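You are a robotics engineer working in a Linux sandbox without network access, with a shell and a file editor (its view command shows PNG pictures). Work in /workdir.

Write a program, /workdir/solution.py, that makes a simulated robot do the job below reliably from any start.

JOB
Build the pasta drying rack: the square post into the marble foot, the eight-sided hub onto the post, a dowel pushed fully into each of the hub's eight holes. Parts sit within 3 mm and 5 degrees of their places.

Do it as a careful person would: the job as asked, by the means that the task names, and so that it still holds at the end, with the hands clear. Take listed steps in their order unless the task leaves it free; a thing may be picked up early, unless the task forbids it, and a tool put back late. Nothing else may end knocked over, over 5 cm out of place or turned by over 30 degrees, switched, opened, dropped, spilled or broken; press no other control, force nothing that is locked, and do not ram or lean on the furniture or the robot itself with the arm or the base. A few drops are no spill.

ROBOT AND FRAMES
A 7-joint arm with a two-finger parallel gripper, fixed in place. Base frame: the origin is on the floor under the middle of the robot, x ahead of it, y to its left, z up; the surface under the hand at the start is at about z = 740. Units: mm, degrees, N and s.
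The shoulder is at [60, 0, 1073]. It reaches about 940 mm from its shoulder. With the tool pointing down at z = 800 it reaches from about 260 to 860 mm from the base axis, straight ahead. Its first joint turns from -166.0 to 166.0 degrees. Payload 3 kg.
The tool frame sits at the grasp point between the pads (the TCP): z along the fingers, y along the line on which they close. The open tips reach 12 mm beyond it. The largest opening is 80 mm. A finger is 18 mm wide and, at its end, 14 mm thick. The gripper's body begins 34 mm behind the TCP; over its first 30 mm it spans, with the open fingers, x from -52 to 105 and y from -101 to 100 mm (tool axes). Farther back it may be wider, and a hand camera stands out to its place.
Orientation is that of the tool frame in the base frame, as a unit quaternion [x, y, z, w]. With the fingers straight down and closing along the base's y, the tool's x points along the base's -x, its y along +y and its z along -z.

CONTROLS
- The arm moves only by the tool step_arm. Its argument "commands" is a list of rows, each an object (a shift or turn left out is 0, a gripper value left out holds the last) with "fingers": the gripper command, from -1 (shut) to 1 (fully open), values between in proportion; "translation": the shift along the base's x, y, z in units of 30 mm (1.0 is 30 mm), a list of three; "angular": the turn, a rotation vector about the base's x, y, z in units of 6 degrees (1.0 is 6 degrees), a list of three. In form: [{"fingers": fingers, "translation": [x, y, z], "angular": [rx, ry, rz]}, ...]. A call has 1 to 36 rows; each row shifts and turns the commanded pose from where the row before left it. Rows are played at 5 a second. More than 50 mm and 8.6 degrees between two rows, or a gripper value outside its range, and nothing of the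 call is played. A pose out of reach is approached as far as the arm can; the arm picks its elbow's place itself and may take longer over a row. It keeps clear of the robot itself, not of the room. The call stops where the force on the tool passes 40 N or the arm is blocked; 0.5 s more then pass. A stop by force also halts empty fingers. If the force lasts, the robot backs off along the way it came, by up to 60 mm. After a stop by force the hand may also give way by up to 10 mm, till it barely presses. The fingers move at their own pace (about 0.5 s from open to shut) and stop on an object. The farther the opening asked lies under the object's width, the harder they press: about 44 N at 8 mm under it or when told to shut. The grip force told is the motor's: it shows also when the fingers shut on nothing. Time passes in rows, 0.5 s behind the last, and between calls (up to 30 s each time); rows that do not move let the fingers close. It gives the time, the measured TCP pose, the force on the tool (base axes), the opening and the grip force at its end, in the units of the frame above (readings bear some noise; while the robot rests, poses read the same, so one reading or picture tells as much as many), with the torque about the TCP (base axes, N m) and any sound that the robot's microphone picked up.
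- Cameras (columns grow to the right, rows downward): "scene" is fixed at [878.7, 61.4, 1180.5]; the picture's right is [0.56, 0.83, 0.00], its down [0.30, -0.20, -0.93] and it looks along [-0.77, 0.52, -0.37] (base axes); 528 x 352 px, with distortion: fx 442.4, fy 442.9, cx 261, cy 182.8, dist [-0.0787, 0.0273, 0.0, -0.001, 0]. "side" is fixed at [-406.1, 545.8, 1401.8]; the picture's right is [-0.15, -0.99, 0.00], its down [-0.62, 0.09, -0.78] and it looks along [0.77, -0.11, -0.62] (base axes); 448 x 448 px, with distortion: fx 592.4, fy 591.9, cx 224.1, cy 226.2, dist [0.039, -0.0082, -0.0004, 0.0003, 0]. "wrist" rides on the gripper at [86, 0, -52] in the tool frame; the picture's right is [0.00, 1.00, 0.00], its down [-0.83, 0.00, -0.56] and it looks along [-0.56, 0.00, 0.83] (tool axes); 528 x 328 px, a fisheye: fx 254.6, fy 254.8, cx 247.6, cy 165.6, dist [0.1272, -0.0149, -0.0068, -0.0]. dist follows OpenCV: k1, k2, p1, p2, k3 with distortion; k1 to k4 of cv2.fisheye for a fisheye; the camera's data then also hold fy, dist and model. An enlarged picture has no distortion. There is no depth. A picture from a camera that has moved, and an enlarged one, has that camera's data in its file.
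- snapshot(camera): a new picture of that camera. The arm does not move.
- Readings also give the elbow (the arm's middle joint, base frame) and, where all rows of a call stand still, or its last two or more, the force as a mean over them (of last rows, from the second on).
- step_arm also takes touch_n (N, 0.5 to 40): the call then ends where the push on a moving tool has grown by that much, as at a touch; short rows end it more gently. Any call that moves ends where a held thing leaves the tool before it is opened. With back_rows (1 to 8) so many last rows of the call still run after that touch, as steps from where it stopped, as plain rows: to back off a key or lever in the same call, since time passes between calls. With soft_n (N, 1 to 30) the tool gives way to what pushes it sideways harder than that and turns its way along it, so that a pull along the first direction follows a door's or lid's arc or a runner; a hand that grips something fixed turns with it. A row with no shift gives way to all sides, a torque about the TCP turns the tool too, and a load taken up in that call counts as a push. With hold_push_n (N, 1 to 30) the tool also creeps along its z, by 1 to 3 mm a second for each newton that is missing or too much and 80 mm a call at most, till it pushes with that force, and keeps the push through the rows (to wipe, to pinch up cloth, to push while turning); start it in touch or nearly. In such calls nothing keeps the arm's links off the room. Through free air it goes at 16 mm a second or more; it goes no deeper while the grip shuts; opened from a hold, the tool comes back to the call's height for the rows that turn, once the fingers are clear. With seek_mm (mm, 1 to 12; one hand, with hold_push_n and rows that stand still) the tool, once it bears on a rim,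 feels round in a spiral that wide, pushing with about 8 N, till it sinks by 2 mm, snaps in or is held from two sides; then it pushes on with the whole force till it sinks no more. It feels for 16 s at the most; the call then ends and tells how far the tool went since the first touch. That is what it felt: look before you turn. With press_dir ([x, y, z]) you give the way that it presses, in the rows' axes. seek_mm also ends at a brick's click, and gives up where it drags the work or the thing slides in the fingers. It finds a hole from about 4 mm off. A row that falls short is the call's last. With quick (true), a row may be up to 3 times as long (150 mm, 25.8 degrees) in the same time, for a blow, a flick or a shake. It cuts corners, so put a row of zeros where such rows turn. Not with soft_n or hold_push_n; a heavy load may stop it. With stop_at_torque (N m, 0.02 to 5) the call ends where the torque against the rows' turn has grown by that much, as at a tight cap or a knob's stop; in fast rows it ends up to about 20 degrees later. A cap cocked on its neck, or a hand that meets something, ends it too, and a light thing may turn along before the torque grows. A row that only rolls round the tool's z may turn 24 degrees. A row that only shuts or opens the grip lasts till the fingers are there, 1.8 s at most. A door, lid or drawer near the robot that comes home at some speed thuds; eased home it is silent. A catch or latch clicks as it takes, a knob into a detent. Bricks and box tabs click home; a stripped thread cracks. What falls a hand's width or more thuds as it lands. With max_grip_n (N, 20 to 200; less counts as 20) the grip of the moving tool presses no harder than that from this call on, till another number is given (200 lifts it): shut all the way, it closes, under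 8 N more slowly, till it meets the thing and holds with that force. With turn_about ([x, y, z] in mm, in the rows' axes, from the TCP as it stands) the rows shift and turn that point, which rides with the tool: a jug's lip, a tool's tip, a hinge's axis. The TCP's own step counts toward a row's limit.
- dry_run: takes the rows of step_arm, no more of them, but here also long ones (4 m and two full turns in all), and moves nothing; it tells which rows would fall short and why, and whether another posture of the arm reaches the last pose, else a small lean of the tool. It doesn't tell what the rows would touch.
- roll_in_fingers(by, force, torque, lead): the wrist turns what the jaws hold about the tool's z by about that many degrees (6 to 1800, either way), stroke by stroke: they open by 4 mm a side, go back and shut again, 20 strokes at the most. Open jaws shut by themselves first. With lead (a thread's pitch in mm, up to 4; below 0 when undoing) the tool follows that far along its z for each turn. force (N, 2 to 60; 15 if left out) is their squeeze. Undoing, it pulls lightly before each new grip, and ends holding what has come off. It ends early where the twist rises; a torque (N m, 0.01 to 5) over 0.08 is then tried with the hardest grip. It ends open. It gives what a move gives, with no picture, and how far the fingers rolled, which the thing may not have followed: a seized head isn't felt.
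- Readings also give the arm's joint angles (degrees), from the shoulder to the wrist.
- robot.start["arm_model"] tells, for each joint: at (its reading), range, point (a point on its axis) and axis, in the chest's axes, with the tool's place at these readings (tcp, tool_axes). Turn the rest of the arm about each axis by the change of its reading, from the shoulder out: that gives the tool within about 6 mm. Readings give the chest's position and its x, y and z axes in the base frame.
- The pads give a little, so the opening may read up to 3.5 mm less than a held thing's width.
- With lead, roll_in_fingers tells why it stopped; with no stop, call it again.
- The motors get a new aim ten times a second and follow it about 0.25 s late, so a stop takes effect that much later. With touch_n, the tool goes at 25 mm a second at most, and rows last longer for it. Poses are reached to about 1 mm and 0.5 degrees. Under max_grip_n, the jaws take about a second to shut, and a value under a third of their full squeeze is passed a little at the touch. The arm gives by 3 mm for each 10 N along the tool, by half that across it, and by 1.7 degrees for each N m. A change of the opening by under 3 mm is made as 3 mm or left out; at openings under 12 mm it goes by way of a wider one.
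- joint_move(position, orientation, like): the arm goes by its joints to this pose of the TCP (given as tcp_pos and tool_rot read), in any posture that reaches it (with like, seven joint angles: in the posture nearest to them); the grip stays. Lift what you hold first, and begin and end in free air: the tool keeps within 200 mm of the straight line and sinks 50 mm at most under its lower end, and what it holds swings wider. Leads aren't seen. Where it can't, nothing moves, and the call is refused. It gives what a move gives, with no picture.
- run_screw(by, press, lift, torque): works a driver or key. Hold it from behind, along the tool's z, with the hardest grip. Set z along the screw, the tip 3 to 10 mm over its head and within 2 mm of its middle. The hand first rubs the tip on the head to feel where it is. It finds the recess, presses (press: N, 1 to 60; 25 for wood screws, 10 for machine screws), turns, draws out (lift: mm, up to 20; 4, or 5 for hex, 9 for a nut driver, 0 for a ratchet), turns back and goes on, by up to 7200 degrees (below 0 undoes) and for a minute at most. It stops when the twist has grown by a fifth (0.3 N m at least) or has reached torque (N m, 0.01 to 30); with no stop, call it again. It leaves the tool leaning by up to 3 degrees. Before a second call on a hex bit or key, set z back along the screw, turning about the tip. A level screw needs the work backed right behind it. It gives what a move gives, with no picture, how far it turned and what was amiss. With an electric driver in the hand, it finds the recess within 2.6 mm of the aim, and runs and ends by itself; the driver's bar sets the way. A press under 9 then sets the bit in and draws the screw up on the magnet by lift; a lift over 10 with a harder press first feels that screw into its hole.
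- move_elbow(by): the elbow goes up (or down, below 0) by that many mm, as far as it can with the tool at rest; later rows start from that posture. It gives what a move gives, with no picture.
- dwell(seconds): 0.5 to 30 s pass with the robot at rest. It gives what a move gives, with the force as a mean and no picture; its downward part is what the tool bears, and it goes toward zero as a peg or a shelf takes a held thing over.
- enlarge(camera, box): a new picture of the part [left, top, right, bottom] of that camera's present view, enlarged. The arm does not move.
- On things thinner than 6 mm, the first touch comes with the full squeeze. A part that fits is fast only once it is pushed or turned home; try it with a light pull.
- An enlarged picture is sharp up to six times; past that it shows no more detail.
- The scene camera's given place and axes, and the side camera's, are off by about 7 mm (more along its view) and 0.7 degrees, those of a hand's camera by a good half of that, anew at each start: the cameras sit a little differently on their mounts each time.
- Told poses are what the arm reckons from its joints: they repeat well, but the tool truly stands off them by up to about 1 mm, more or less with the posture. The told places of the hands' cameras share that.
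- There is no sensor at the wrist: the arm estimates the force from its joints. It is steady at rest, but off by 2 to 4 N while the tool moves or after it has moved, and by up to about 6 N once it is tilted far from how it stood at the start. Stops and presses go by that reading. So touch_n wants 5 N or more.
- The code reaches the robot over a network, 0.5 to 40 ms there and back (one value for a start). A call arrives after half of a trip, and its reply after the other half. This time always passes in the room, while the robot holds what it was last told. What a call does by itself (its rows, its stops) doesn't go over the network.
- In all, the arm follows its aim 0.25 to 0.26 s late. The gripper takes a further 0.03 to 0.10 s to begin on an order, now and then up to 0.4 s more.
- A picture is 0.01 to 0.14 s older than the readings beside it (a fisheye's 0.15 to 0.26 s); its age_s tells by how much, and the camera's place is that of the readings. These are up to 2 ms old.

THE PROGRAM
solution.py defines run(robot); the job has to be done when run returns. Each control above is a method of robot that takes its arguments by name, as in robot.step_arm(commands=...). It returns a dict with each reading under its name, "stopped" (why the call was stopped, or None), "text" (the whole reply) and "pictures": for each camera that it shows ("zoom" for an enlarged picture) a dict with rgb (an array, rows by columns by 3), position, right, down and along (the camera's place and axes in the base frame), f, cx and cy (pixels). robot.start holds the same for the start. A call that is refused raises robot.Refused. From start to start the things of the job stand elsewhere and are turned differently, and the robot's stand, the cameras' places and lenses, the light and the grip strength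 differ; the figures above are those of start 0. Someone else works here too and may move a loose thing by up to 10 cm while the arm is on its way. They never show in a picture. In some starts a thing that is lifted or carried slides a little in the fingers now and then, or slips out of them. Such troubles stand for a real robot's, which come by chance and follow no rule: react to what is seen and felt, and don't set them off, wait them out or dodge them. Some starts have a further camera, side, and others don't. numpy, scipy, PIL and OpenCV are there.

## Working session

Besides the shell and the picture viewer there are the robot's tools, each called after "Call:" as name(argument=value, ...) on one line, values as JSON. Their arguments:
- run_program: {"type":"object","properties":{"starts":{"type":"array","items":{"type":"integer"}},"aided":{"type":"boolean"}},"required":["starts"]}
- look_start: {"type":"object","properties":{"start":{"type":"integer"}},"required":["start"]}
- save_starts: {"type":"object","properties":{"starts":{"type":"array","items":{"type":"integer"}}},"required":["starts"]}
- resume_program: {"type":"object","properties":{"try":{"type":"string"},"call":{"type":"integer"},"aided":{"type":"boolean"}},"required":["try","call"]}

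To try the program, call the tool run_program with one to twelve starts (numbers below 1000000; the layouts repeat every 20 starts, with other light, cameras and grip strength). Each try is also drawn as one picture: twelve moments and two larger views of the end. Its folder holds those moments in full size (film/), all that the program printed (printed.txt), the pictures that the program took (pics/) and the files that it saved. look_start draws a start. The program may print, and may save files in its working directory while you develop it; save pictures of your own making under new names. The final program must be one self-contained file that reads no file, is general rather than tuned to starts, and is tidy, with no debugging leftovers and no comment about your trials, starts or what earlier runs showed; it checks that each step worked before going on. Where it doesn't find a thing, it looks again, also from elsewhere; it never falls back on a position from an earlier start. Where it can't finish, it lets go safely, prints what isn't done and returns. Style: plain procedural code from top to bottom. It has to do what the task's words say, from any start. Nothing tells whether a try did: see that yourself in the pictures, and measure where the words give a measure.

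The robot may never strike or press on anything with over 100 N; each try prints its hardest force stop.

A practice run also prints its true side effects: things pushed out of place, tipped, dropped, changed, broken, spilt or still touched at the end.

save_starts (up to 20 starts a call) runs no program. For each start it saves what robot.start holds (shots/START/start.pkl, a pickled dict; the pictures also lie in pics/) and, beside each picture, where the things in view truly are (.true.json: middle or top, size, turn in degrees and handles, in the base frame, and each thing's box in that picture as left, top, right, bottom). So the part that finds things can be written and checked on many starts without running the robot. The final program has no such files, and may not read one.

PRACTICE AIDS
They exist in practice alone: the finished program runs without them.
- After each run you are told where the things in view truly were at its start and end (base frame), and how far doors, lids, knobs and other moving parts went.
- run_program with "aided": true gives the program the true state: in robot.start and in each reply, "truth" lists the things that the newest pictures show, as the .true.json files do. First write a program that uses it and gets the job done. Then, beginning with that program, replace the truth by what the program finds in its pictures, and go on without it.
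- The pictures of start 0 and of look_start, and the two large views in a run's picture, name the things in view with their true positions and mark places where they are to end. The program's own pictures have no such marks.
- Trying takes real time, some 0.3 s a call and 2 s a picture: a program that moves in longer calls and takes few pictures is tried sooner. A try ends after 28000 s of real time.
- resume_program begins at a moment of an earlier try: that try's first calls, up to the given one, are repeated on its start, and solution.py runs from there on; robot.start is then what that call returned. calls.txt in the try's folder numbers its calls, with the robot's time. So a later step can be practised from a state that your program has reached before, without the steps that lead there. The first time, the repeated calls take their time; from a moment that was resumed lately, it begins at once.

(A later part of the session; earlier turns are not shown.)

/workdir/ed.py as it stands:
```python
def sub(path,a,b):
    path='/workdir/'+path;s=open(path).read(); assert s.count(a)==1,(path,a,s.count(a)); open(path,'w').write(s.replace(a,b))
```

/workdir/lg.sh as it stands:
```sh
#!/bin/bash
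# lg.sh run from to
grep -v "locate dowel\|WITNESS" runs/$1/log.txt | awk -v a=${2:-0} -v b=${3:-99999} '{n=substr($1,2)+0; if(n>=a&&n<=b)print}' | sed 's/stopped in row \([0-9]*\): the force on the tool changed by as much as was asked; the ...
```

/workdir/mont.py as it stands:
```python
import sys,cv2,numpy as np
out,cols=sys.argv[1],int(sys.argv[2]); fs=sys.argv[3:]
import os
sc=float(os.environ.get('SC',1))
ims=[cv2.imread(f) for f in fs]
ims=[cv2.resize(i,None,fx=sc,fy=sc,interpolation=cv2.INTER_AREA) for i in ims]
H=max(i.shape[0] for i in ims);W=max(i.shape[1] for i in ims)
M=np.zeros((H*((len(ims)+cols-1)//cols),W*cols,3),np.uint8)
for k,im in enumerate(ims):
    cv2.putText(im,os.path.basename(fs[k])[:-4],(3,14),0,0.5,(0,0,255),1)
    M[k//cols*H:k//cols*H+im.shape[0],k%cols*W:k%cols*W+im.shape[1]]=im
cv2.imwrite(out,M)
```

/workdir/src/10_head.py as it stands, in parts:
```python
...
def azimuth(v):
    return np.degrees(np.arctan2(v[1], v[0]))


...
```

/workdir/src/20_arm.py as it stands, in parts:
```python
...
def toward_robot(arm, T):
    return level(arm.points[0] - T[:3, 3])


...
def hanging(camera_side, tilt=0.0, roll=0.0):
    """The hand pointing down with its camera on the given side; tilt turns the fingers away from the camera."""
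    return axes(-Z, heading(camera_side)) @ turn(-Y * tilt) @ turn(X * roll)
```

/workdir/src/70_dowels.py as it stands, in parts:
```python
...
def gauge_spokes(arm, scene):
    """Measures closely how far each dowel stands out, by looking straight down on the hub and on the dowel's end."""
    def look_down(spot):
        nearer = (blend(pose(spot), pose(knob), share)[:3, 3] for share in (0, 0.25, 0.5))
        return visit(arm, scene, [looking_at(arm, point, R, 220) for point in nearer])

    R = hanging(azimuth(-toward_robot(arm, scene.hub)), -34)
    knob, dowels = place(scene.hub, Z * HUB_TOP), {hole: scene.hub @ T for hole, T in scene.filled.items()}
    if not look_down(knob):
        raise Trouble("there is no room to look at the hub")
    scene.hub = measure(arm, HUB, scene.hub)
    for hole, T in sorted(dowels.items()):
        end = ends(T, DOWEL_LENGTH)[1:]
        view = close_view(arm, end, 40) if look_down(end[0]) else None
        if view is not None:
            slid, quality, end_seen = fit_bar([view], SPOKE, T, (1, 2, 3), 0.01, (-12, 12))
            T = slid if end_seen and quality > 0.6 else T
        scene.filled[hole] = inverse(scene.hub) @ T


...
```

```bash
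cd /workdir; ls runs/037_start88 | head -80; W=200 ./lg.sh 037_start88 120 200 | head -70; cat drops_028.txt drops_off.txt
```

```text
calls.txt
d001_foot.jpg
d002_foot.jpg
d003_foot.jpg
d004_foot.jpg
d005_foot.jpg
d006_foot.jpg
d007_foot.jpg
d008_foot.jpg
d009_foot.jpg
d010_post.jpg
d011_hub.jpg
d012_dowe.jpg
d013_dowe.jpg
d014_dowe.jpg
d015_dowe.jpg
d016_dowe.jpg
d017_dowe.jpg
d018_dowe.jpg
d019_dowe.jpg
d020_dowe.jpg
d021_dowe.jpg
d022_dowe.jpg
d023_dowe.jpg
d024_close.jpg
d025_close.jpg
d026_held.jpg
d027_held.jpg
d028_foot.jpg
d029_held.jpg
d030_held.jpg
d031_held.jpg
d032_held.jpg
d033_held.jpg
d034_held.jpg
d035_held.jpg
d036_held.jpg
d037_foot.jpg
d038_hub.jpg
d039_trouble.jpg
d040_foot.jpg
d041_hub.jpg
d042_trouble.jpg
d043_foot.jpg
d044_hub.jpg
d045_trouble.jpg
d046_foot.jpg
d047_hub.jpg
d048_hub.jpg
d049_trouble.jpg
d050_foot.jpg
d051_foot.jpg
d052_hub.jpg
d053_hub.jpg
d054_trouble.jpg
d055_foot.jpg
d056_foot.jpg
d057_hub.jpg
d058_trouble.jpg
film
film.png
log.txt
pics
printed.txt
solution.py
state_0000_survey.pkl
state_0043_pick_post.pkl
state_0060_stand_post.pkl
state_0136_pick_hub.pkl
state_0149_survey.pkl
state_0173_survey.pkl
state_0195_survey.pkl
state_0218_survey.pkl
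state_0242_survey.pkl
state_0265_let_go.pkl
[120 149s]   pressed 6.5 3 [326.2 494.8 913.4] z[0.008, 0.001, -1.0] x-45.5 [-2.3 -2.8  6.3]
[121 150s]   pressed 6.5 3 [326.6 495.4 913.5] z[0.005, 0.0, -1.0] x-47.2 [-2.1 -4.1  7.3]
[122 151s]   pressed 6.5 3 [326.5 495.5 913.5] z[0.006, 0.003, -1.0] x-48.6 [-1.  -3.5  7.4]
[125 153s]   in hand post tip [-149.94   -0.96   11.86] change [0.   0.45 1.07] turn [-0.    0.41 -0.17] op 23.7 q -0.93 d035 d036 roll -9 [326.  495.6 928.2] z[0.003, 0.009, -1.0] x-48.5 TRUE  post [
[131 169s]   pressed 13.7 20 [322.9 492.2 864.5] z[-0.001, 0.0, -1.0] x-38.1 [-2.58 -5.58 12.32]
[133 171s]   seat True left 0.8 F [-1.42 -3.1  -0.76]
[136 175s]   locate foot with the post [324.3 492.4 739.2] z[-0.003, -0.001, 1.0] x52.2 moved [-0.3 -1.8  0.8] q 0.88 d037 TRUE  foot [324.0, 492.0, 767.0] yaw -38.0 tilt 0
[136 175s] == pick_hub cpu 10
[140 183s]    jump [ 159.  378. 1139.] like [ 71. -39.   1. 149.  13.  56. -42.] got [ 70. -39.   1. 149.  14.  56. -43.]
[143 187s]   locate hub [151.1 403.2 738.9] z[-0.002, 0.004, 1.0] x20.0 moved [-1.   1.5  0.3] q 0.90 d038 TRUE d hub [152.0, 403.0, 779.0] yaw 20.0 tilt 0
[148 195s]   grasped hub miss [0.58 0.21 0.09] [ 0.04 -0.11 -0.22] op 26.0 F [-0.64 -0.89 -1.07] q [  91.   14.   -4.  149.   92.    7. -111.]
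[149 197s]    STOPPED step_arm {} stopped in row 7: the held thing left the tool F [0.6, -1.9, -1.0] tcp [151.3, 403.6, 876.1]
[149 197s] !! TROUBLE the hub slipped out of the fingers ['build', 'pick_hub', 'move', 'glide', 'note'] q 0.90 d039
[149 197s] == survey cpu 11
[152 205s]    jump [ 295.  436. 1156.] like [  62.  -24.    0.  139.    0.   40. -180.] got [  62.  -24.   -1.  139.   -0.   40. -180.]
[157 208s]   locate foot with the post [325.  489.6 741.2] z[0.003, 0.003, 1.0] x52.4 moved [-1.  -1.5  1.1] q 0.89 d040 TRUE  foot [324.0, 492.0, 767.0] yaw -38.0 tilt 0
[160 211s]   locate hub None  q 0.33 d041 TRUE d hub [190.0, 421.0, 779.0] yaw 19.0 tilt 56
[163 215s]    jump [ 150.  485. 1156.] like [  79.  -25.    0.  140.    0.   40. -180.] got [  79.  -24.    0.  140.    0.   40. -180.]
[168 221s]    jump [ 445.  200. 1156.] like [  27.  -36.    0.  149.    0.   43. -180.] got [  30.  -36.   -2.  149.   -1.   42. -179.]
[171 226s]    jump [  19.  432. 1156.] like [  95.  -36.    0.  149.    0.   43. -180.] got [  96.  -36.   -0.  149.   -0.   42. -180.]
[173 227s] !! TROUBLE the hub is nowhere to be seen ['_run_module_as_main', '_run_code', 'survey', 'find'] q 0.24 d042
[173 227s] == survey cpu 13
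[174 229s]    jump [ 296.  434. 1156.] like [  61.  -25.    0.  140.    0.   40. -180.] got [  62.  -24.   -1.  140.   -0.   40. -180.]
[179 232s]   locate foot with the post [324.7 490.3 740.9] z[0.003, 0.003, 1.0] x52.2 moved [-0.9 -1.6  1.1] q 0.91 d043 TRUE  foot [324.0, 492.0, 767.0] yaw -38.0 tilt 0
[182 235s]   locate hub None  q 0.33 d044 TRUE d hub [190.0, 421.0, 779.0] yaw 19.0 tilt 56
[185 240s]    jump [ 150.  486. 1156.] like [  80.  -24.    0.  140.    0.   40. -180.] got [  79.  -24.    0.  140.    0.   40. -180.]
[190 246s]    jump [ 445.  201. 1156.] like [  27.  -36.    0.  149.    0.   43. -180.] got [  29.  -36.   -2.  148.   -1.   42. -180.]
[193 251s]    jump [  18.  432. 1156.] like [  95.  -36.    0.  149.    0.   43. -180.] got [  96.  -36.    0.  148.   -0.   43. -180.]
[195 252s] !! TROUBLE the hub is nowhere to be seen ['_run_module_as_main', '_run_code', 'survey', 'find'] q 0.32 d045
[195 252s] == survey cpu 16
[196 254s]    jump [ 296.  434. 1156.] like [  62.  -24.    0.  140.    0.   40. -180.] got [  62.  -24.   -1.  140.   -0.   40. -180.]
dict(post=1,hub=1,dowel=0,h=(30,120),max=dict(post=1,hub=1))
dict(post=0.4,hub=0,dowel=0.4,h=(30,110),max=dict(post=1,dowel=3))
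```

```bash
cd /workdir; cat > tmp/e.py <<'E'
from ed import sub
sub('src/70_dowels.py',"R = hanging(azimuth(-toward_robot(arm, scene.hub)), -34)","R = hanging(azimuth(-toward_robot(arm, scene.hub)) - 30, -34)")
E
PYTHONPATH=$PYTHONPATH:. python3 tmp/e.py; ls runs/037_start88/pics | sed -n 30,75p; SC=0.8 python3 mont.py tmp/m.png 2 runs/037_start88/d038_hub.jpg runs/037_start88/d041_hub.jpg runs/037_start88/d047_hub.jpg runs/037_start88/d052_hub.jpg; grep -h "hub" runs/023_start18/log.txt | sed -n 1,14p | cut -c1-220;  grep -h "hub" runs/032_start59/log.txt | sed -n 1,14p | cut -c1-220; grep -h "locate hub" runs/028*/log.txt | grep -v "tilt 0" | cut -c1-200 | head
```

```text
034_zoom.png
035_wrist.json
035_wrist.png
036_zoom.json
036_zoom.png
037_wrist.json
037_wrist.png
038_zoom.json
038_zoom.png
039_zoom.json
039_zoom.png
040_zoom.json
040_zoom.png
041_zoom.json
041_zoom.png
042_zoom.json
042_zoom.png
043_zoom.json
043_zoom.png
044_zoom.json
044_zoom.png
045_zoom.json
045_zoom.png
046_zoom.json
046_zoom.png
047_zoom.json
047_zoom.png
048_zoom.json
048_zoom.png
049_zoom.json
049_zoom.png
056_zoom.json
056_zoom.png
059_zoom.json
059_zoom.png
067_zoom.json
067_zoom.png
068_zoom.json
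068_zoom.png
076_zoom.json
076_zoom.png
080_zoom.json
080_zoom.png
081_zoom.json
081_zoom.png
103_zoom.json
[30 47s]   locate hub [277.  511.1 740.5] z[-0.002, -0.004, 1.0] x26.1 moved [ 0.8 -0.6  3.2] q 0.98 d009 TRUE d hub [278.0, 511.0, 779.0] yaw -154.0 tilt 0
[83 122s] == pick_hub cpu 6
[90 135s]   locate hub [277.  511.4 741.4] z[0.001, -0.002, 1.0] x26.0 moved [-0.   0.3  1. ] q 0.85 d027 TRUE d hub [278.0, 511.0, 779.0] yaw -154.0 tilt 0
[95 143s]   grasped hub miss [ 0.77  0.38 -0.53] [ 0.14  0.16 -0.1 ] op 25.5 F [-0.31 -0.76  0.7 ] q [ 65.  26.   1. 136.  -5.  -0.   4.]
[96 145s] !! TROUBLE the hub slipped out of the fingers ['build', 'pick_hub', 'move', 'glide', 'note'] q 0.85 d028
[164 248s]   locate hub None  q 0.22 d036 TRUE dowel [386.0, 392.0, 758.0] yaw 53.0 tilt 90
[165 248s]   locate hub None  q 0.30 d037 TRUE dowel [386.0, 392.0, 758.0] yaw 53.0 tilt 90
[234 354s]   locate hub None  q 0.27 d046 TRUE dowel [386.0, 392.0, 758.0] yaw 53.0 tilt 90
[269 407s]   locate hub None  q 0.27 d051 TRUE dowel [386.0, 392.0, 758.0] yaw 53.0 tilt 90
[304 459s]   locate hub None  q 0.28 d056 TRUE dowel [386.0, 392.0, 758.0] yaw 53.0 tilt 90
[373 562s]   locate hub None  q 0.28 d065 TRUE dowel [386.0, 392.0, 758.0] yaw 53.0 tilt 90
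[408 613s]   locate hub None  q 0.29 d070 TRUE dowel [386.0, 392.0, 758.0] yaw 53.0 tilt 90
[443 664s]   locate hub None  q 0.29 d075 TRUE dowel [386.0, 392.0, 758.0] yaw 53.0 tilt 90
[477 716s]   locate hub None  q 0.18 d079 TRUE dowel [386.0, 392.0, 758.0] yaw 53.0 tilt 90
[32 49s]   locate hub [308.8 463.7 738.4] z[-0.002, -0.002, 1.0] x5.0 moved [ 0.6 -1.4  1.4] q 1.00 d010 
[91 127s] == pick_hub cpu 6
[98 139s]   locate hub [309.1 464.1 739.4] z[0.001, 0.002, 1.0] x4.9 moved [0.3 0.4 1. ] q 0.88 d032 
[105 151s] !! TROUBLE the fingers didn't get hold of the hub ['run', 'run', 'build', 'pick_hub', 'grasp'] q 0.88 d033
[119 168s]   locate hub [258.1 515.  738.4] z[-0.003, -0.001, 1.0] x1.4 moved [ 0.4 -1.3  0.8] q 0.98 d038 
[132 168s] == pick_hub cpu 9
[138 182s]   locate hub [258.3 515.5 739.3] z[0.0, 0.003, 1.0] x1.4 moved [0.2 0.6 0.9] q 0.86 d051 
[143 190s]   grasped hub miss [-0.67  0.44 -0.48] [ 0.08 -0.23 -0.03] op 26.0 F [ 1.37 -1.25 -1.29] q [ 68.  26.  -0. 137.  -6.  -1.   5.]
[145 192s]   in hand hub tip [22.29 -0.63 65.41] change [ 0.56 -0.58  0.42] turn [0.05 0.23 0.12] op 26.0 q 0.79 d052
[145 192s] == mount_hub cpu 10
[153 203s] !! TROUBLE the post isn't where it was ['<module>', 'run', 'run', 'build', 'mount_hub', 'look_at_post_top'] q 0.57 d054 d055
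[164 216s] == mount_hub cpu 11
[171 228s] !! TROUBLE the post isn't where it was ['<module>', 'run', 'run', 'build', 'mount_hub', 'look_at_post_top'] q 0.48 d059 d060
[183 241s] == mount_hub cpu 12
[315 455s]   locate hub [322.7 493.3 957.2] z[-0.01, 0.016, 1.0] x-36.1 moved [-1.1  0.2 -0.2] q 0.85 d091 TRUE d hub [323.0, 494.0, 997.0] yaw -36.0 tilt 1
[355 522s]   locate hub [323.1 493.4 957.4] z[-0.02, 0.022, 1.0] x-36.1 moved [0.4 0.1 0.1] q 0.91 d096 TRUE d hub [323.0, 495.0, 997.0] yaw -36.0 tilt 1
[394 585s]   locate hub [322.8 493.4 957.4] z[-0.016, 0.02, 1.0] x-36.3 moved [-0.3  0.   0. ] q 0.87 d101 TRUE d hub [323.0, 494.0, 997.0] yaw -36.0 tilt 1
[434 648s]   locate hub [324.2 493.2 957.2] z[0.005, 0.02, 1.0] x-36.1 moved [ 1.4 -0.2 -0.2] q 0.88 d106 TRUE d hub [325.0, 494.0, 997.0] yaw -36.0 tilt 1
[473 709s]   locate hub [324.3 492.3 957.5] z[-0.011, 0.019, 1.0] x-36.2 moved [ 0.1 -0.9  0.3] q 0.85 d111 TRUE d hub [324.0, 494.0, 997.0] yaw -36.0 tilt 1
[446 594s]   locate hub [387.1 642.3 957.3] z[-0.014, 0.014, 1.0] x50.3 moved [-1.2  0.4  0.7] q 0.84 d151 TRUE d hub [386.0, 642.0, 997.0] yaw -40.0 tilt 1
[487 661s]   locate hub [386.8 642.4 957.1] z[-0.014, 0.019, 1.0] x50.3 moved [-0.3  0.1 -0.2] q 0.84 d156 TRUE d hub [386.0, 643.0, 997.0] yaw -40.0 tilt 1
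[526 724s]   locate hub [386.9 642.1 956.6] z[-0.007, 0.029, 1.0] x50.3 moved [ 0.1 -0.3 -0.5] q 0.79 d161 TRUE d hub [386.0, 643.0, 997.0] yaw -40.0 tilt 2
[567 792s]   locate hub [387.6 642.2 956.9] z[-0.013, 0.016, 1.0] x50.3 moved [0.8 0.1 0.3] q 0.88 d166 TRUE d hub [386.0, 642.0, 997.0] yaw -40.0 tilt 1
[605 854s]   locate hub [388.6 640.7 956.8] z[-0.009, 0.017, 1.0] x50.3 moved [ 1.  -1.5 -0.1] q 0.83 d171 TRUE d hub [387.0, 641.0, 997.0] yaw -40.0 tilt 1
```

View /workdir/tmp/m.png

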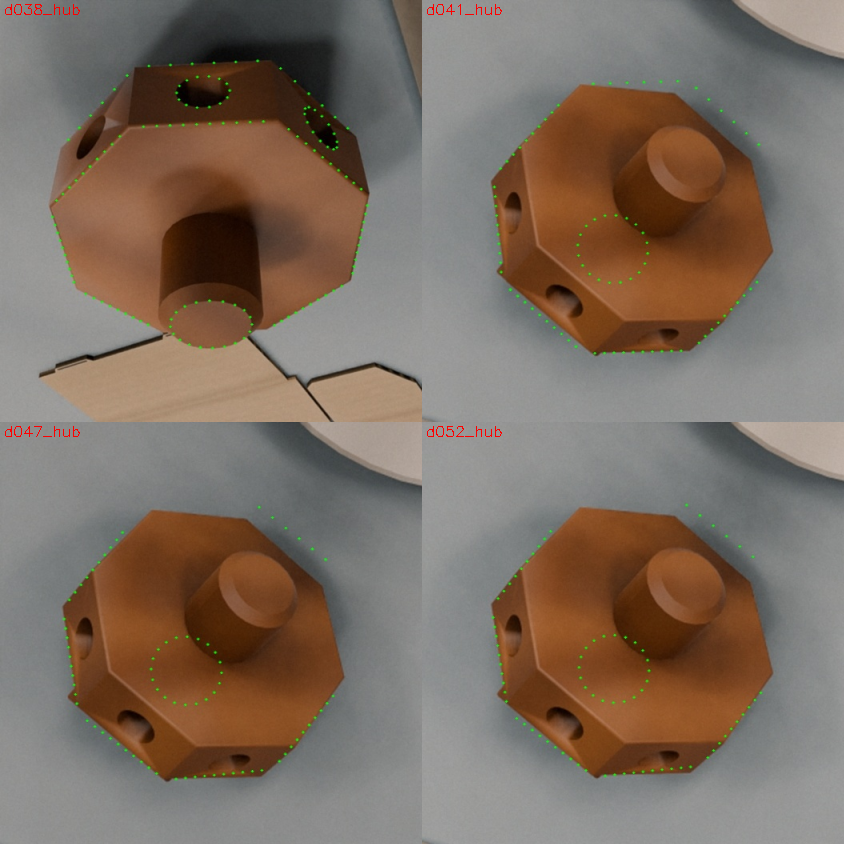

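```bash
cd /workdir; grep -H "left the tool" runs/*/log.txt | sed 's/STOPPED step_arm//; s/stopped in row//; s/the held thing left the tool//' | cut -c1-170; grep -H "slipped" runs/*/log.txt | grep -v "028_\|027_\|026_" | cut -c1-190; ls runs/023_start18/ | grep -v "^d[0-9]"; ls runs | wc -l; grep -H "TEST DROP hub" runs/*/log.txt
```

```text
runs/018_start3/log.txt:[61 81s]     {'touch_n': 12}  10: ; the commanded pose is now the measured one F [0.4, 0.1, -0.3] tcp [399.7, 718.8, 801.3]
runs/019_start18/log.txt:[221 323s]     {}  5: ; the commanded pose is now the measured one F [0.4, 0.0, 0.2] tcp [420.4, 478.7, 852.6]
runs/023_start12/log.txt:[367 537s]    STOPPED joint_move {'position': [191.54804025299245, 533.2937408258953, 1139.951176095005], 'orientation': [-0.22344876103766692, 0
runs/023_start18/log.txt:[96 145s]     {}  8: ; the commanded pose is now the measured one F [-2.1, -0.6, 0.1] tcp [276.9, 511.8, 880.0]
runs/023_start21/log.txt:[142 211s]     {}  6: ; the commanded pose is now the measured one F [-0.1, 0.0, 0.8] tcp [533.8, 388.7, 855.3]
runs/023_start9/log.txt:[59 81s]     {'touch_n': 12}  10: ; the commanded pose is now the measured one F [-1.4, -1.2, -0.5] tcp [549.9, 682.7, 805.4]
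runs/024_start24/log.txt:[395 598s]     {}  4: ; the commanded pose is now the measured one F [0.7, 0.5, -1.1] tcp [375.7, 330.2, 847.3]
runs/024_start25/log.txt:[78 78s]     {}  4: ; the commanded pose is now the measured one F [1.7, 0.7, -0.6] tcp [339.3, 655.2, 838.5]
runs/024_start30/log.txt:[130 191s]     {}  6: ; the commanded pose is now the measured one F [-0.2, 1.1, 0.5] tcp [469.5, 478.1, 804.8]
runs/028_start35/log.txt:[121 166s]     {}  5: ; the commanded pose is now the measured one F [-0.5, 1.4, 0.8] tcp [490.0, 669.9, 906.3]
runs/028_start37/log.txt:[286 384s]     {}  6: ; the commanded pose is now the measured one F [1.4, -1.4, -1.0] tcp [547.4, 507.0, 904.3]
runs/030_start46/log.txt:[62 76s]     {}  6: ; the commanded pose is now the measured one F [1.3, -0.2, 0.3] tcp [493.1, 575.4, 903.7]
runs/032_start56/log.txt:[235 340s]     {}  4: ; the commanded pose is now the measured one F [-0.5, -0.6, -1.5] tcp [417.4, 465.7, 1010.9]
runs/032_start56/log.txt:[412 598s]     {}  5: ; the commanded pose is now the measured one F [-1.7, -0.4, -1.2] tcp [355.2, 382.7, 801.9]
runs/032_start59/log.txt:[239 313s]     {}  4: ; the commanded pose is now the measured one F [1.1, -0.2, -0.7] tcp [257.1, 516.5, 1067.0]
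runs/033_start54/log.txt:[239 301s]     {}  6: ; the commanded pose is now the measured one F [0.1, 0.8, 1.3] tcp [467.6, 522.6, 804.3]
runs/033_start54/log.txt:[367 471s]     {}  5: ; the commanded pose is now the measured one F [-0.4, 0.6, -0.2] tcp [446.6, 495.8, 801.9]
runs/033_start54/log.txt:[466 587s]     {}  7: ; the commanded pose is now the measured one F [-0.5, 0.1, 0.7] tcp [427.4, 467.5, 804.3]
runs/033_start61/log.txt:[199 280s]     {}  6: ; the commanded pose is now the measured one F [-0.8, 0.3, -0.8] tcp [605.6, 449.3, 905.1]
runs/033_start67/log.txt:[179 227s]     {}  5: ; the commanded pose is now the measured one F [0.4, -0.7, -0.7] tcp [485.9, 525.8, 905.5]
runs/034_start70/log.txt:[324 421s]     {}  4: ; the commanded pose is now the measured one F [0.1, -1.3, -0.9] tcp [444.3, 455.0, 901.3]
runs/034_start70/log.txt:[379 467s]     {}  7: ; the commanded pose is now the measured one F [-0.9, -2.9, 2.3] tcp [443.7, 457.1, 804.3]
runs/034_start71/log.txt:[272 403s]     {}  5: ; the commanded pose is now the measured one F [1.6, -0.3, 0.5] tcp [334.7, 420.4, 800.6]
runs/034_start79/log.txt:[77 90s]     {'touch_n': 12}  9: ; the commanded pose is now the measured one F [0.2, -1.2, 0.2] tcp [542.6, 671.1, 806.2]
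runs/034_start79/log.txt:[340 510s]     {}  6: ; the commanded pose is now the measured one F [1.1, -1.0, -2.2] tcp [489.7, 443.9, 804.1]
runs/034_start79/log.txt:[450 630s]     {}  4: ; the commanded pose is now the measured one F [0.2, -1.7, 0.6] tcp [466.1, 418.7, 882.8]
runs/034_start82/log.txt:[140 210s]     {}  5: ; the commanded pose is now the measured one F [0.4, 0.8, -1.7] tcp [436.2, 550.4, 902.2]
runs/037_start77/log.txt:[307 449s]     {}  5: ; the commanded pose is now the measured one F [-0.7, -1.7, 0.0] tcp [468.9, 438.7, 903.9]
runs/037_start87/log.txt:[77 87s]     {'touch_n': 12}  10: ; the commanded pose is now the measured one F [0.5, 0.7, -1.8] tcp [458.2, 677.1, 802.9]
runs/037_start87/log.txt:[254 363s]     {}  6: ; the commanded pose is now the measured one F [-1.2, -0.3, -2.6] tcp [459.9, 504.3, 806.7]
runs/037_start88/log.txt:[149 197s]     {}  7: ; the commanded pose is now the measured one F [0.6, -1.9, -1.0] tcp [151.3, 403.6, 876.1]
runs/018_start3/log.txt:[61 81s] !! TROUBLE the post slipped out of the fingers ['run', 'build', 'pick_post', 'move', 'glide', 'note']
runs/019_start18/log.txt:[221 323s] !! TROUBLE the dowel slipped out of the fingers ['build', 'pick_dowel', 'rise', 'move', 'glide', 'note'] q 0.95 d063 d064
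runs/023_start12/log.txt:[367 537s] !! TROUBLE the dowel slipped out of the fingers ['run', 'run', 'build', 'insert_dowel', 'travel', 'jump', 'note'] q 0.11 d104 d105
runs/023_start18/log.txt:[96 145s] !! TROUBLE the hub slipped out of the fingers ['build', 'pick_hub', 'move', 'glide', 'note'] q 0.85 d028
runs/023_start21/log.txt:[142 211s] !! TROUBLE the dowel slipped out of the fingers ['build', 'pick_dowel', 'rise', 'move', 'glide', 'note'] q 0.95 d041 d042
runs/023_start9/log.txt:[59 81s] !! TROUBLE the post slipped out of the fingers ['run', 'build', 'pick_post', 'move', 'glide', 'note'] q 0.98 d024 d025
runs/024_start20/log.txt:[80 90s] !! TROUBLE the post slipped out of the fingers ['run', 'build', 'pick_post', 'rise', 'move', 'glide', 'note'] q 0.89 d044 d045
runs/024_start22/log.txt:[342 545s] !! TROUBLE the dowel slipped out of the fingers ['run', 'build', 'pick_dowel', 'rise', 'move', 'glide', 'note'] q 0.98 d069 d070
runs/024_start24/log.txt:[395 598s] !! TROUBLE the dowel slipped out of the fingers ['pick_dowel', 'rise', 'move', 'glide', 'glide', 'note'] q 0.94 d088 d089
runs/024_start25/log.txt:[78 78s] !! TROUBLE the post slipped out of the fingers ['pick_post', 'rise', 'move', 'glide', 'glide', 'note'] q -0.94 d043 d044
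runs/024_start25/log.txt:[125 128s] !! TROUBLE the post slipped out of the fingers ['run', 'build', 'pick_post', 'rise', 'move', 'glide', 'note'] q -0.98 d066 d067
runs/024_start25/log.txt:[245 302s] !! TROUBLE the dowel slipped out of the fingers ['run', 'build', 'pick_dowel', 'rise', 'move', 'glide', 'note'] q 0.95 d103 d104
runs/024_start25/log.txt:[303 361s] !! TROUBLE the dowel slipped out of the fingers ['run', 'build', 'pick_dowel', 'rise', 'move', 'glide', 'note'] q 0.91 d138 d139
runs/024_start25/log.txt:[446 558s] !! TROUBLE the dowel slipped out of the fingers ['run', 'build', 'pick_dowel', 'rise', 'move', 'glide', 'note'] q 0.99 d185 d186
runs/024_start29/log.txt:[384 596s] !! TROUBLE the dowel slipped out of the fingers ['run', 'build', 'pick_dowel', 'rise', 'move', 'glide', 'note'] q 0.92 d082 d083
runs/024_start29/log.txt:[477 714s] !! TROUBLE the dowel slipped out of the fingers ['run', 'build', 'pick_dowel', 'rise', 'move', 'glide', 'note'] q 0.93 d116 d117
runs/024_start29/log.txt:[577 840s] !! TROUBLE the dowel slipped out of the fingers ['run', 'build', 'pick_dowel', 'rise', 'move', 'glide', 'note'] q 0.96 d154 d155
runs/024_start30/log.txt:[130 191s] !! TROUBLE the dowel slipped out of the fingers ['build', 'pick_dowel', 'move', 'glide', 'glide', 'note'] q 0.94 d041 d042
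runs/024_start30/log.txt:[184 250s] !! TROUBLE the dowel slipped out of the fingers ['run', 'build', 'pick_dowel', 'rise', 'move', 'glide', 'note'] q 0.91 d072 d073
runs/024_start30/log.txt:[238 308s] !! TROUBLE the dowel slipped out of the fingers ['run', 'build', 'pick_dowel', 'rise', 'move', 'glide', 'note'] q 0.99 d103 d104
runs/024_start30/log.txt:[292 367s] !! TROUBLE the dowel slipped out of the fingers ['run', 'build', 'pick_dowel', 'rise', 'move', 'glide', 'note'] q 0.96 d134 d135
runs/024_start32/log.txt:[66 84s] !! TROUBLE the post slipped out of the fingers ['run', 'build', 'pick_post', 'rise', 'move', 'glide', 'note'] q -0.96 d028 d029
runs/030_start46/log.txt:[62 76s] !! TROUBLE the post slipped out of the fingers ['build', 'pick_post', 'rise', 'move', 'glide', 'note'] q -0.94 d028 d029
runs/032_start56/log.txt:[235 340s] !! TROUBLE the dowel slipped out of the fingers ['build', 'pick_dowel', 'rise', 'move', 'glide', 'note'] q 0.94 d049 d050
runs/032_start56/log.txt:[412 598s] !! TROUBLE the dowel slipped out of the fingers ['run', 'build', 'pick_dowel', 'move', 'glide', 'note'] q 0.95 d096 d097
runs/032_start59/log.txt:[239 313s] !! TROUBLE the hub slipped out of the fingers ['look_at_post_top', 'travel', 'rise', 'move', 'glide', 'note'] q 0.69 d086
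runs/033_start54/log.txt:[239 301s] !! TROUBLE the dowel slipped out of the fingers ['run', 'build', 'pick_dowel', 'move', 'glide', 'note'] q 0.96 d100 d101
runs/033_start54/log.txt:[367 471s] !! TROUBLE the dowel slipped out of the fingers ['run', 'build', 'pick_dowel', 'move', 'glide', 'note'] q 0.95 d146 d147
runs/033_start54/log.txt:[466 587s] !! TROUBLE the dowel slipped out of the fingers ['run', 'build', 'pick_dowel', 'move', 'glide', 'note'] q 0.94 d189 d190
runs/033_start61/log.txt:[199 280s] !! TROUBLE the dowel slipped out of the fingers ['build', 'pick_dowel', 'rise', 'move', 'glide', 'note'] q 0.94 d062 d063
runs/033_start67/log.txt:[179 227s] !! TROUBLE the dowel slipped out of the fingers ['build', 'pick_dowel', 'rise', 'move', 'glide', 'note'] q 0.91 d075 d076
runs/034_start70/log.txt:[324 421s] !! TROUBLE the dowel slipped out of the fingers ['build', 'pick_dowel', 'rise', 'move', 'glide', 'note'] q 0.95 d079 d080
runs/034_start70/log.txt:[379 467s] !! TROUBLE the dowel slipped out of the fingers ['run', 'build', 'pick_dowel', 'move', 'glide', 'note'] q 1.00 d114 d115
runs/034_start71/log.txt:[272 403s] !! TROUBLE the dowel slipped out of the fingers ['run', 'build', 'pick_dowel', 'move', 'glide', 'note'] q 0.96 d071 d072
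runs/034_start79/log.txt:[77 90s] !! TROUBLE the post slipped out of the fingers ['run', 'build', 'pick_post', 'move', 'glide', 'note'] q 0.92 d039 d040
runs/034_start79/log.txt:[340 510s] !! TROUBLE the dowel slipped out of the fingers ['run', 'build', 'pick_dowel', 'move', 'glide', 'note'] q 0.94 d089 d090
runs/034_start79/log.txt:[450 630s] !! TROUBLE the dowel slipped out of the fingers ['build', 'pick_dowel', 'rise', 'move', 'glide', 'note'] q 0.95 d140 d141
runs/034_start82/log.txt:[140 210s] !! TROUBLE the dowel slipped out of the fingers ['build', 'pick_dowel', 'rise', 'move', 'glide', 'note'] q 0.95 d038 d039
runs/037_start77/log.txt:[307 449s] !! TROUBLE the dowel slipped out of the fingers ['build', 'pick_dowel', 'rise', 'move', 'glide', 'note'] q 0.95 d080 d081
runs/037_start87/log.txt:[77 87s] !! TROUBLE the post slipped out of the fingers ['run', 'build', 'pick_post', 'move', 'glide', 'note'] q 0.98 d041 d042
runs/037_start87/log.txt:[254 363s] !! TROUBLE the dowel slipped out of the fingers ['run', 'build', 'pick_dowel', 'move', 'glide', 'note'] q 0.95 d081 d082
runs/037_start88/log.txt:[149 197s] !! TROUBLE the hub slipped out of the fingers ['build', 'pick_hub', 'move', 'glide', 'note'] q 0.90 d039
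calls.txt
film
film.png
log.txt
pics
printed.txt
solution.py
state_0000_survey.pkl
state_0040_pick_post.pkl
state_0058_stand_post.pkl
state_0083_pick_hub.pkl
state_0096_survey.pkl
state_0132_survey.pkl
state_0168_survey.pkl
state_0202_survey.pkl
state_0237_survey.pkl
state_0272_survey.pkl
state_0307_survey.pkl
state_0341_survey.pkl
state_0376_survey.pkl
state_0411_survey.pkl
state_0446_survey.pkl
state_0480_let_go.pkl
127
runs/028_start28/log.txt:[154 210s]   TEST DROP hub at [150. 404. 901.]
runs/028_start33/log.txt:[281 337s]   TEST DROP hub at [225. 545. 875.]
runs/028_start34/log.txt:[183 234s]   TEST DROP hub at [203. 516. 923.]
runs/028_start35/log.txt:[223 317s]   TEST DROP hub at [222. 557. 854.]
runs/028_start36/log.txt:[146 217s]   TEST DROP hub at [167. 440. 856.]
runs/028_start37/log.txt:[210 282s]   TEST DROP hub at [164. 502. 884.]
runs/028_start38/log.txt:[168 232s]   TEST DROP hub at [278. 512. 925.]
```

View /workdir/runs/023_start18/film.png

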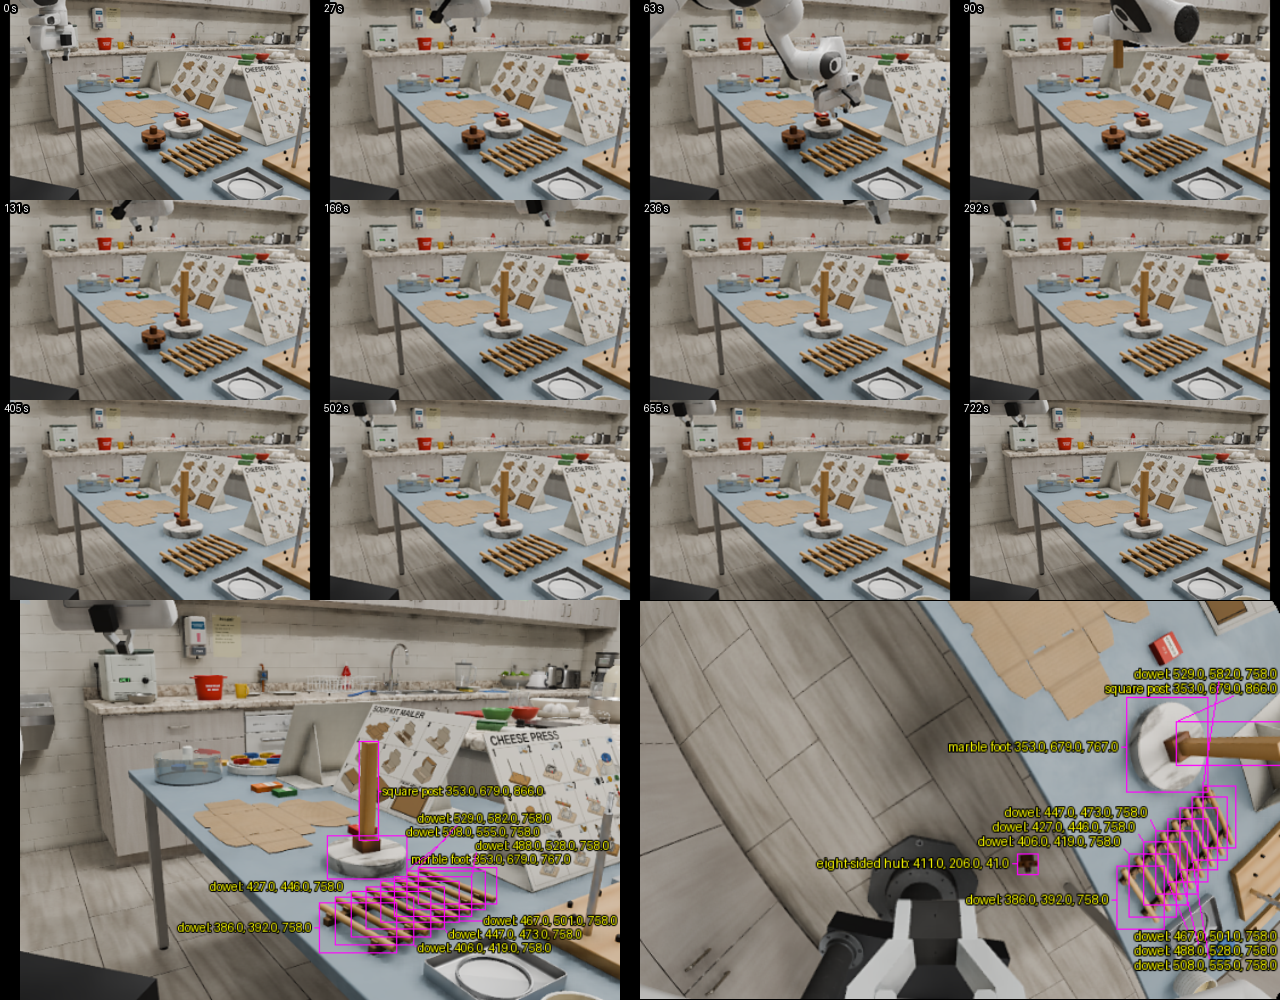

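```bash
cd /workdir; W=190 ./lg.sh 032_start59 170 330 | grep -v "jump" | head -50; for s in 28 33 34 35 36 37 38; do grep -A14 "TEST DROP hub" runs/028_start$s/log.txt | grep "locate hub" | head -1 | cut -c1-200; done
```

```text
[171 228s] !! TROUBLE the post isn't where it was ['build', 'mount_hub', 'look_at_post_top'] q 0.48 d059 d060
[171 228s] == survey cpu 11
[178 238s]   locate foot with the post None  q 0.39 d061 
[179 238s]   locate foot with the post None  q 0.09 d062 
[180 238s]   locate foot with the post None  q 0.23 d063 
[183 241s]   locate foot with the post [409.2 608.7 735.4] z[-0.003, 0.001, 1.0] x46.5 moved [-1.3 -0.7 -2.3] q 0.77 d064 
[183 241s] == mount_hub cpu 12
[190 252s] !! TROUBLE the post isn't where it was ['build', 'mount_hub', 'look_at_post_top'] q 0.60 d065 d066
[190 252s] == let_go cpu 12
[200 272s] == survey cpu 12
[204 280s]   locate foot with the post None  q 0.33 d067 
[205 280s]   locate foot with the post None  q 0.42 d068 
[208 282s]   locate foot with the post [409.2 608.9 735.1] z[-0.003, 0.001, 1.0] x47.2 moved [-0.5 -1.2 -0.7] q 0.68 d069 
[211 285s]   locate hub [256.9 515.3 738.2] z[-0.002, -0.001, 1.0] x1.0 moved [ 0.5 -1.6  1.3] q 0.99 d070 
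[224 285s] == pick_hub cpu 15
[230 299s]   locate hub [257.7 516.1 739.4] z[0.0, 0.004, 1.0] x1.1 moved [0.7 0.7 1.1] q 0.88 d083 
[235 307s]   grasped hub miss [-0.3  -0.07 -0.16] [-0.04  0.08  0.14] op 26.0 F [-0.3   0.11 -1.29] q [ 68.  26.   1. 137.  -3.  -1.   2.]
[237 310s]   in hand hub tip [21.81 -0.41 65.72] change [ 0.53 -0.33  0.26] turn [-0.23 -0.08  0.11] op 26.0 q 0.69 d084
[237 310s]   collar [0.99, 0.04] d085
[237 310s] == mount_hub cpu 15
[239 313s]    STOPPED step_arm {} stopped in row 4: the held thing left the tool F [1.1, -0.2, -0.7] tcp [257.1, 516.5, 1067.0]
[239 313s]     heard: thud
[239 313s] !! TROUBLE the hub slipped out of the fingers ['look_at_post_top', 'travel', 'rise', 'move', 'glide', 'note'] q 0.69 d086
[239 313s] == survey cpu 16
[244 321s]   locate foot with the post None  q 0.42 d087 
[247 324s]   locate foot with the post [411.5 608.4 738.8] z[-0.001, -0.001, 1.0] x42.1 moved [ 0.9 -1.3  2. ] q 0.83 d088 
[250 327s]   locate hub [257.2 515.9 738.6] z[-0.002, -0.001, 1.0] x0.9 moved [ 1.  -1.5  2.2] q 0.98 d089 
[263 327s] == pick_hub cpu 18
[269 342s]   locate hub [258.  517.2 739.2] z[0.0, 0.004, 1.0] x1.0 moved [0.8 1.3 0.6] q 0.85 d102 
[274 350s]   grasped hub miss [-0.67  0.64  0.12] [ 0.33 -0.22  0.02] op 26.0 F [ 0.25 -1.6  -1.67] q [ 68.  26.   0. 136.  -5.  -1.   4.]
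[276 352s]   in hand hub tip [22.78 -0.25 65.41] change [ 0.38 -0.18  0.02] turn [-0.3  -0.26  0.14] op 26.0 q 0.69 d103
[276 352s]   collar [0.92, 0.04] d104
[276 352s] == mount_hub cpu 19
[284 362s]   post top [412.08 608.97 986.54] [411.9 608.9 866.5] z[-0.002, -0.001, -1.0] x40.7 q 0.98 d105 d106 
[286 364s]   in hand hub tip [22.66 -0.2  65.41] change [-0.11  0.05 -0.  ] turn [-0.03 -0.1  -0.03] op 26.0 q 0.74 d107
[292 378s]   pressed 12.2 20 [412.2 609.9 956.9] z[-0.006, -0.006, 1.0] x40.8 [ 0.55 -1.44 10.72]
[296 383s]   seat True left -1.4 F [ 1.33  0.4  -1.77]
[299 387s]   locate hub [412.2 609.  957.1] z[-0.0, 0.004, 1.0] x40.6 moved [-0.1  0.2 -0.1] q 0.95 d108 
[299 387s] == pick_dowel cpu 19
[299 387s]   plan grip [567.4 509.  763.5] z[-0.044, 0.152, -0.987] x132.6 held [-25.7   0.    2.4] z[-0.99, 0.0, -0.139] x-0.0 q [ 40.  33.   4. 111.  11.  33.  82.] merit 20
[307 404s]   close_in [584.5 490.6 757.4] z[-0.669, 0.743, -0.002] x132.6 moved [-0.1 -0.  -0. ] q 0.95 d109 d110 
[312 411s]   grasped dowel miss [-0.42  1.    0.48] [ 0.25 -0.08  0.11] op 10.8 F [ 1.54 -2.26 -0.12] q [43. 53.  1. 86. 12. 37. 82.]
[315 418s] == insert_dowel 2 cpu 20
[319 425s]   locate hub [412.1 609.2 957.4] z[0.0, 0.003, 1.0] x40.7 moved [-0.2  0.2  0.3] q 0.96 d111 
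[323 431s]   in hand dowel tip [52.89 -0.75 14.45] change [ 0.53 -0.75  0.5 ] turn [ 0.01 -0.09 -0.07] op 10.8 q 1.00 d112 d113
[168 227s]   locate hub [146.1 403.2 739. ] z[-0.001, 0.002, 1.0] x19.6 moved [ 1.  -1.2  1.7] q 0.95 d059 TRUE d hub [148.0, 404.0, 779.0] yaw 20.0 tilt 0
[295 357s]   locate hub [223.4 529.3 739.3] z[0.001, 0.003, 1.0] x35.8 moved [ 1.2 -1.4  2. ] q 0.98 d119 TRUE d hub [224.0, 531.0, 779.0] yaw -9.0 tilt 0
[198 253s]   locate hub [199.8 531.1 739.7] z[-0.002, 0.001, 1.0] x19.0 moved [ 0.6 -1.4  1.8] q 0.97 d076 TRUE d hub [201.0, 532.0, 779.0] yaw -161.0 tilt 0
[238 337s]   locate hub [212.7 597.  739.8] z[-0.001, -0.0, 1.0] x32.2 moved [ 1.  -1.4  1.7] q 0.97 d077 TRUE d hub [214.0, 597.0, 779.0] yaw -58.0 tilt 0
[160 236s]   locate hub [177.  451.6 739.6] z[-0.001, -0.001, 1.0] x-4.6 moved [ 0.8 -1.1  1.4] q 0.94 d049 TRUE d hub [177.0, 452.0, 779.0] yaw 131.0 tilt 0
[226 300s]   locate hub [162.4 501.7 739.6] z[-0.005, 0.002, 1.0] x0.2 moved [ 1.6 -1.3  2.9] q 0.95 d061 TRUE d hub [161.0, 503.0, 779.0] yaw 135.0 tilt 0
[183 252s]   locate hub [259.9 508.8 739. ] z[0.0, -0.0, 1.0] x26.1 moved [ 0.3 -1.3 -0.4] q 1.00 d062 TRUE d hub [260.0, 509.0, 779.0] yaw -154.0 tilt 0
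```

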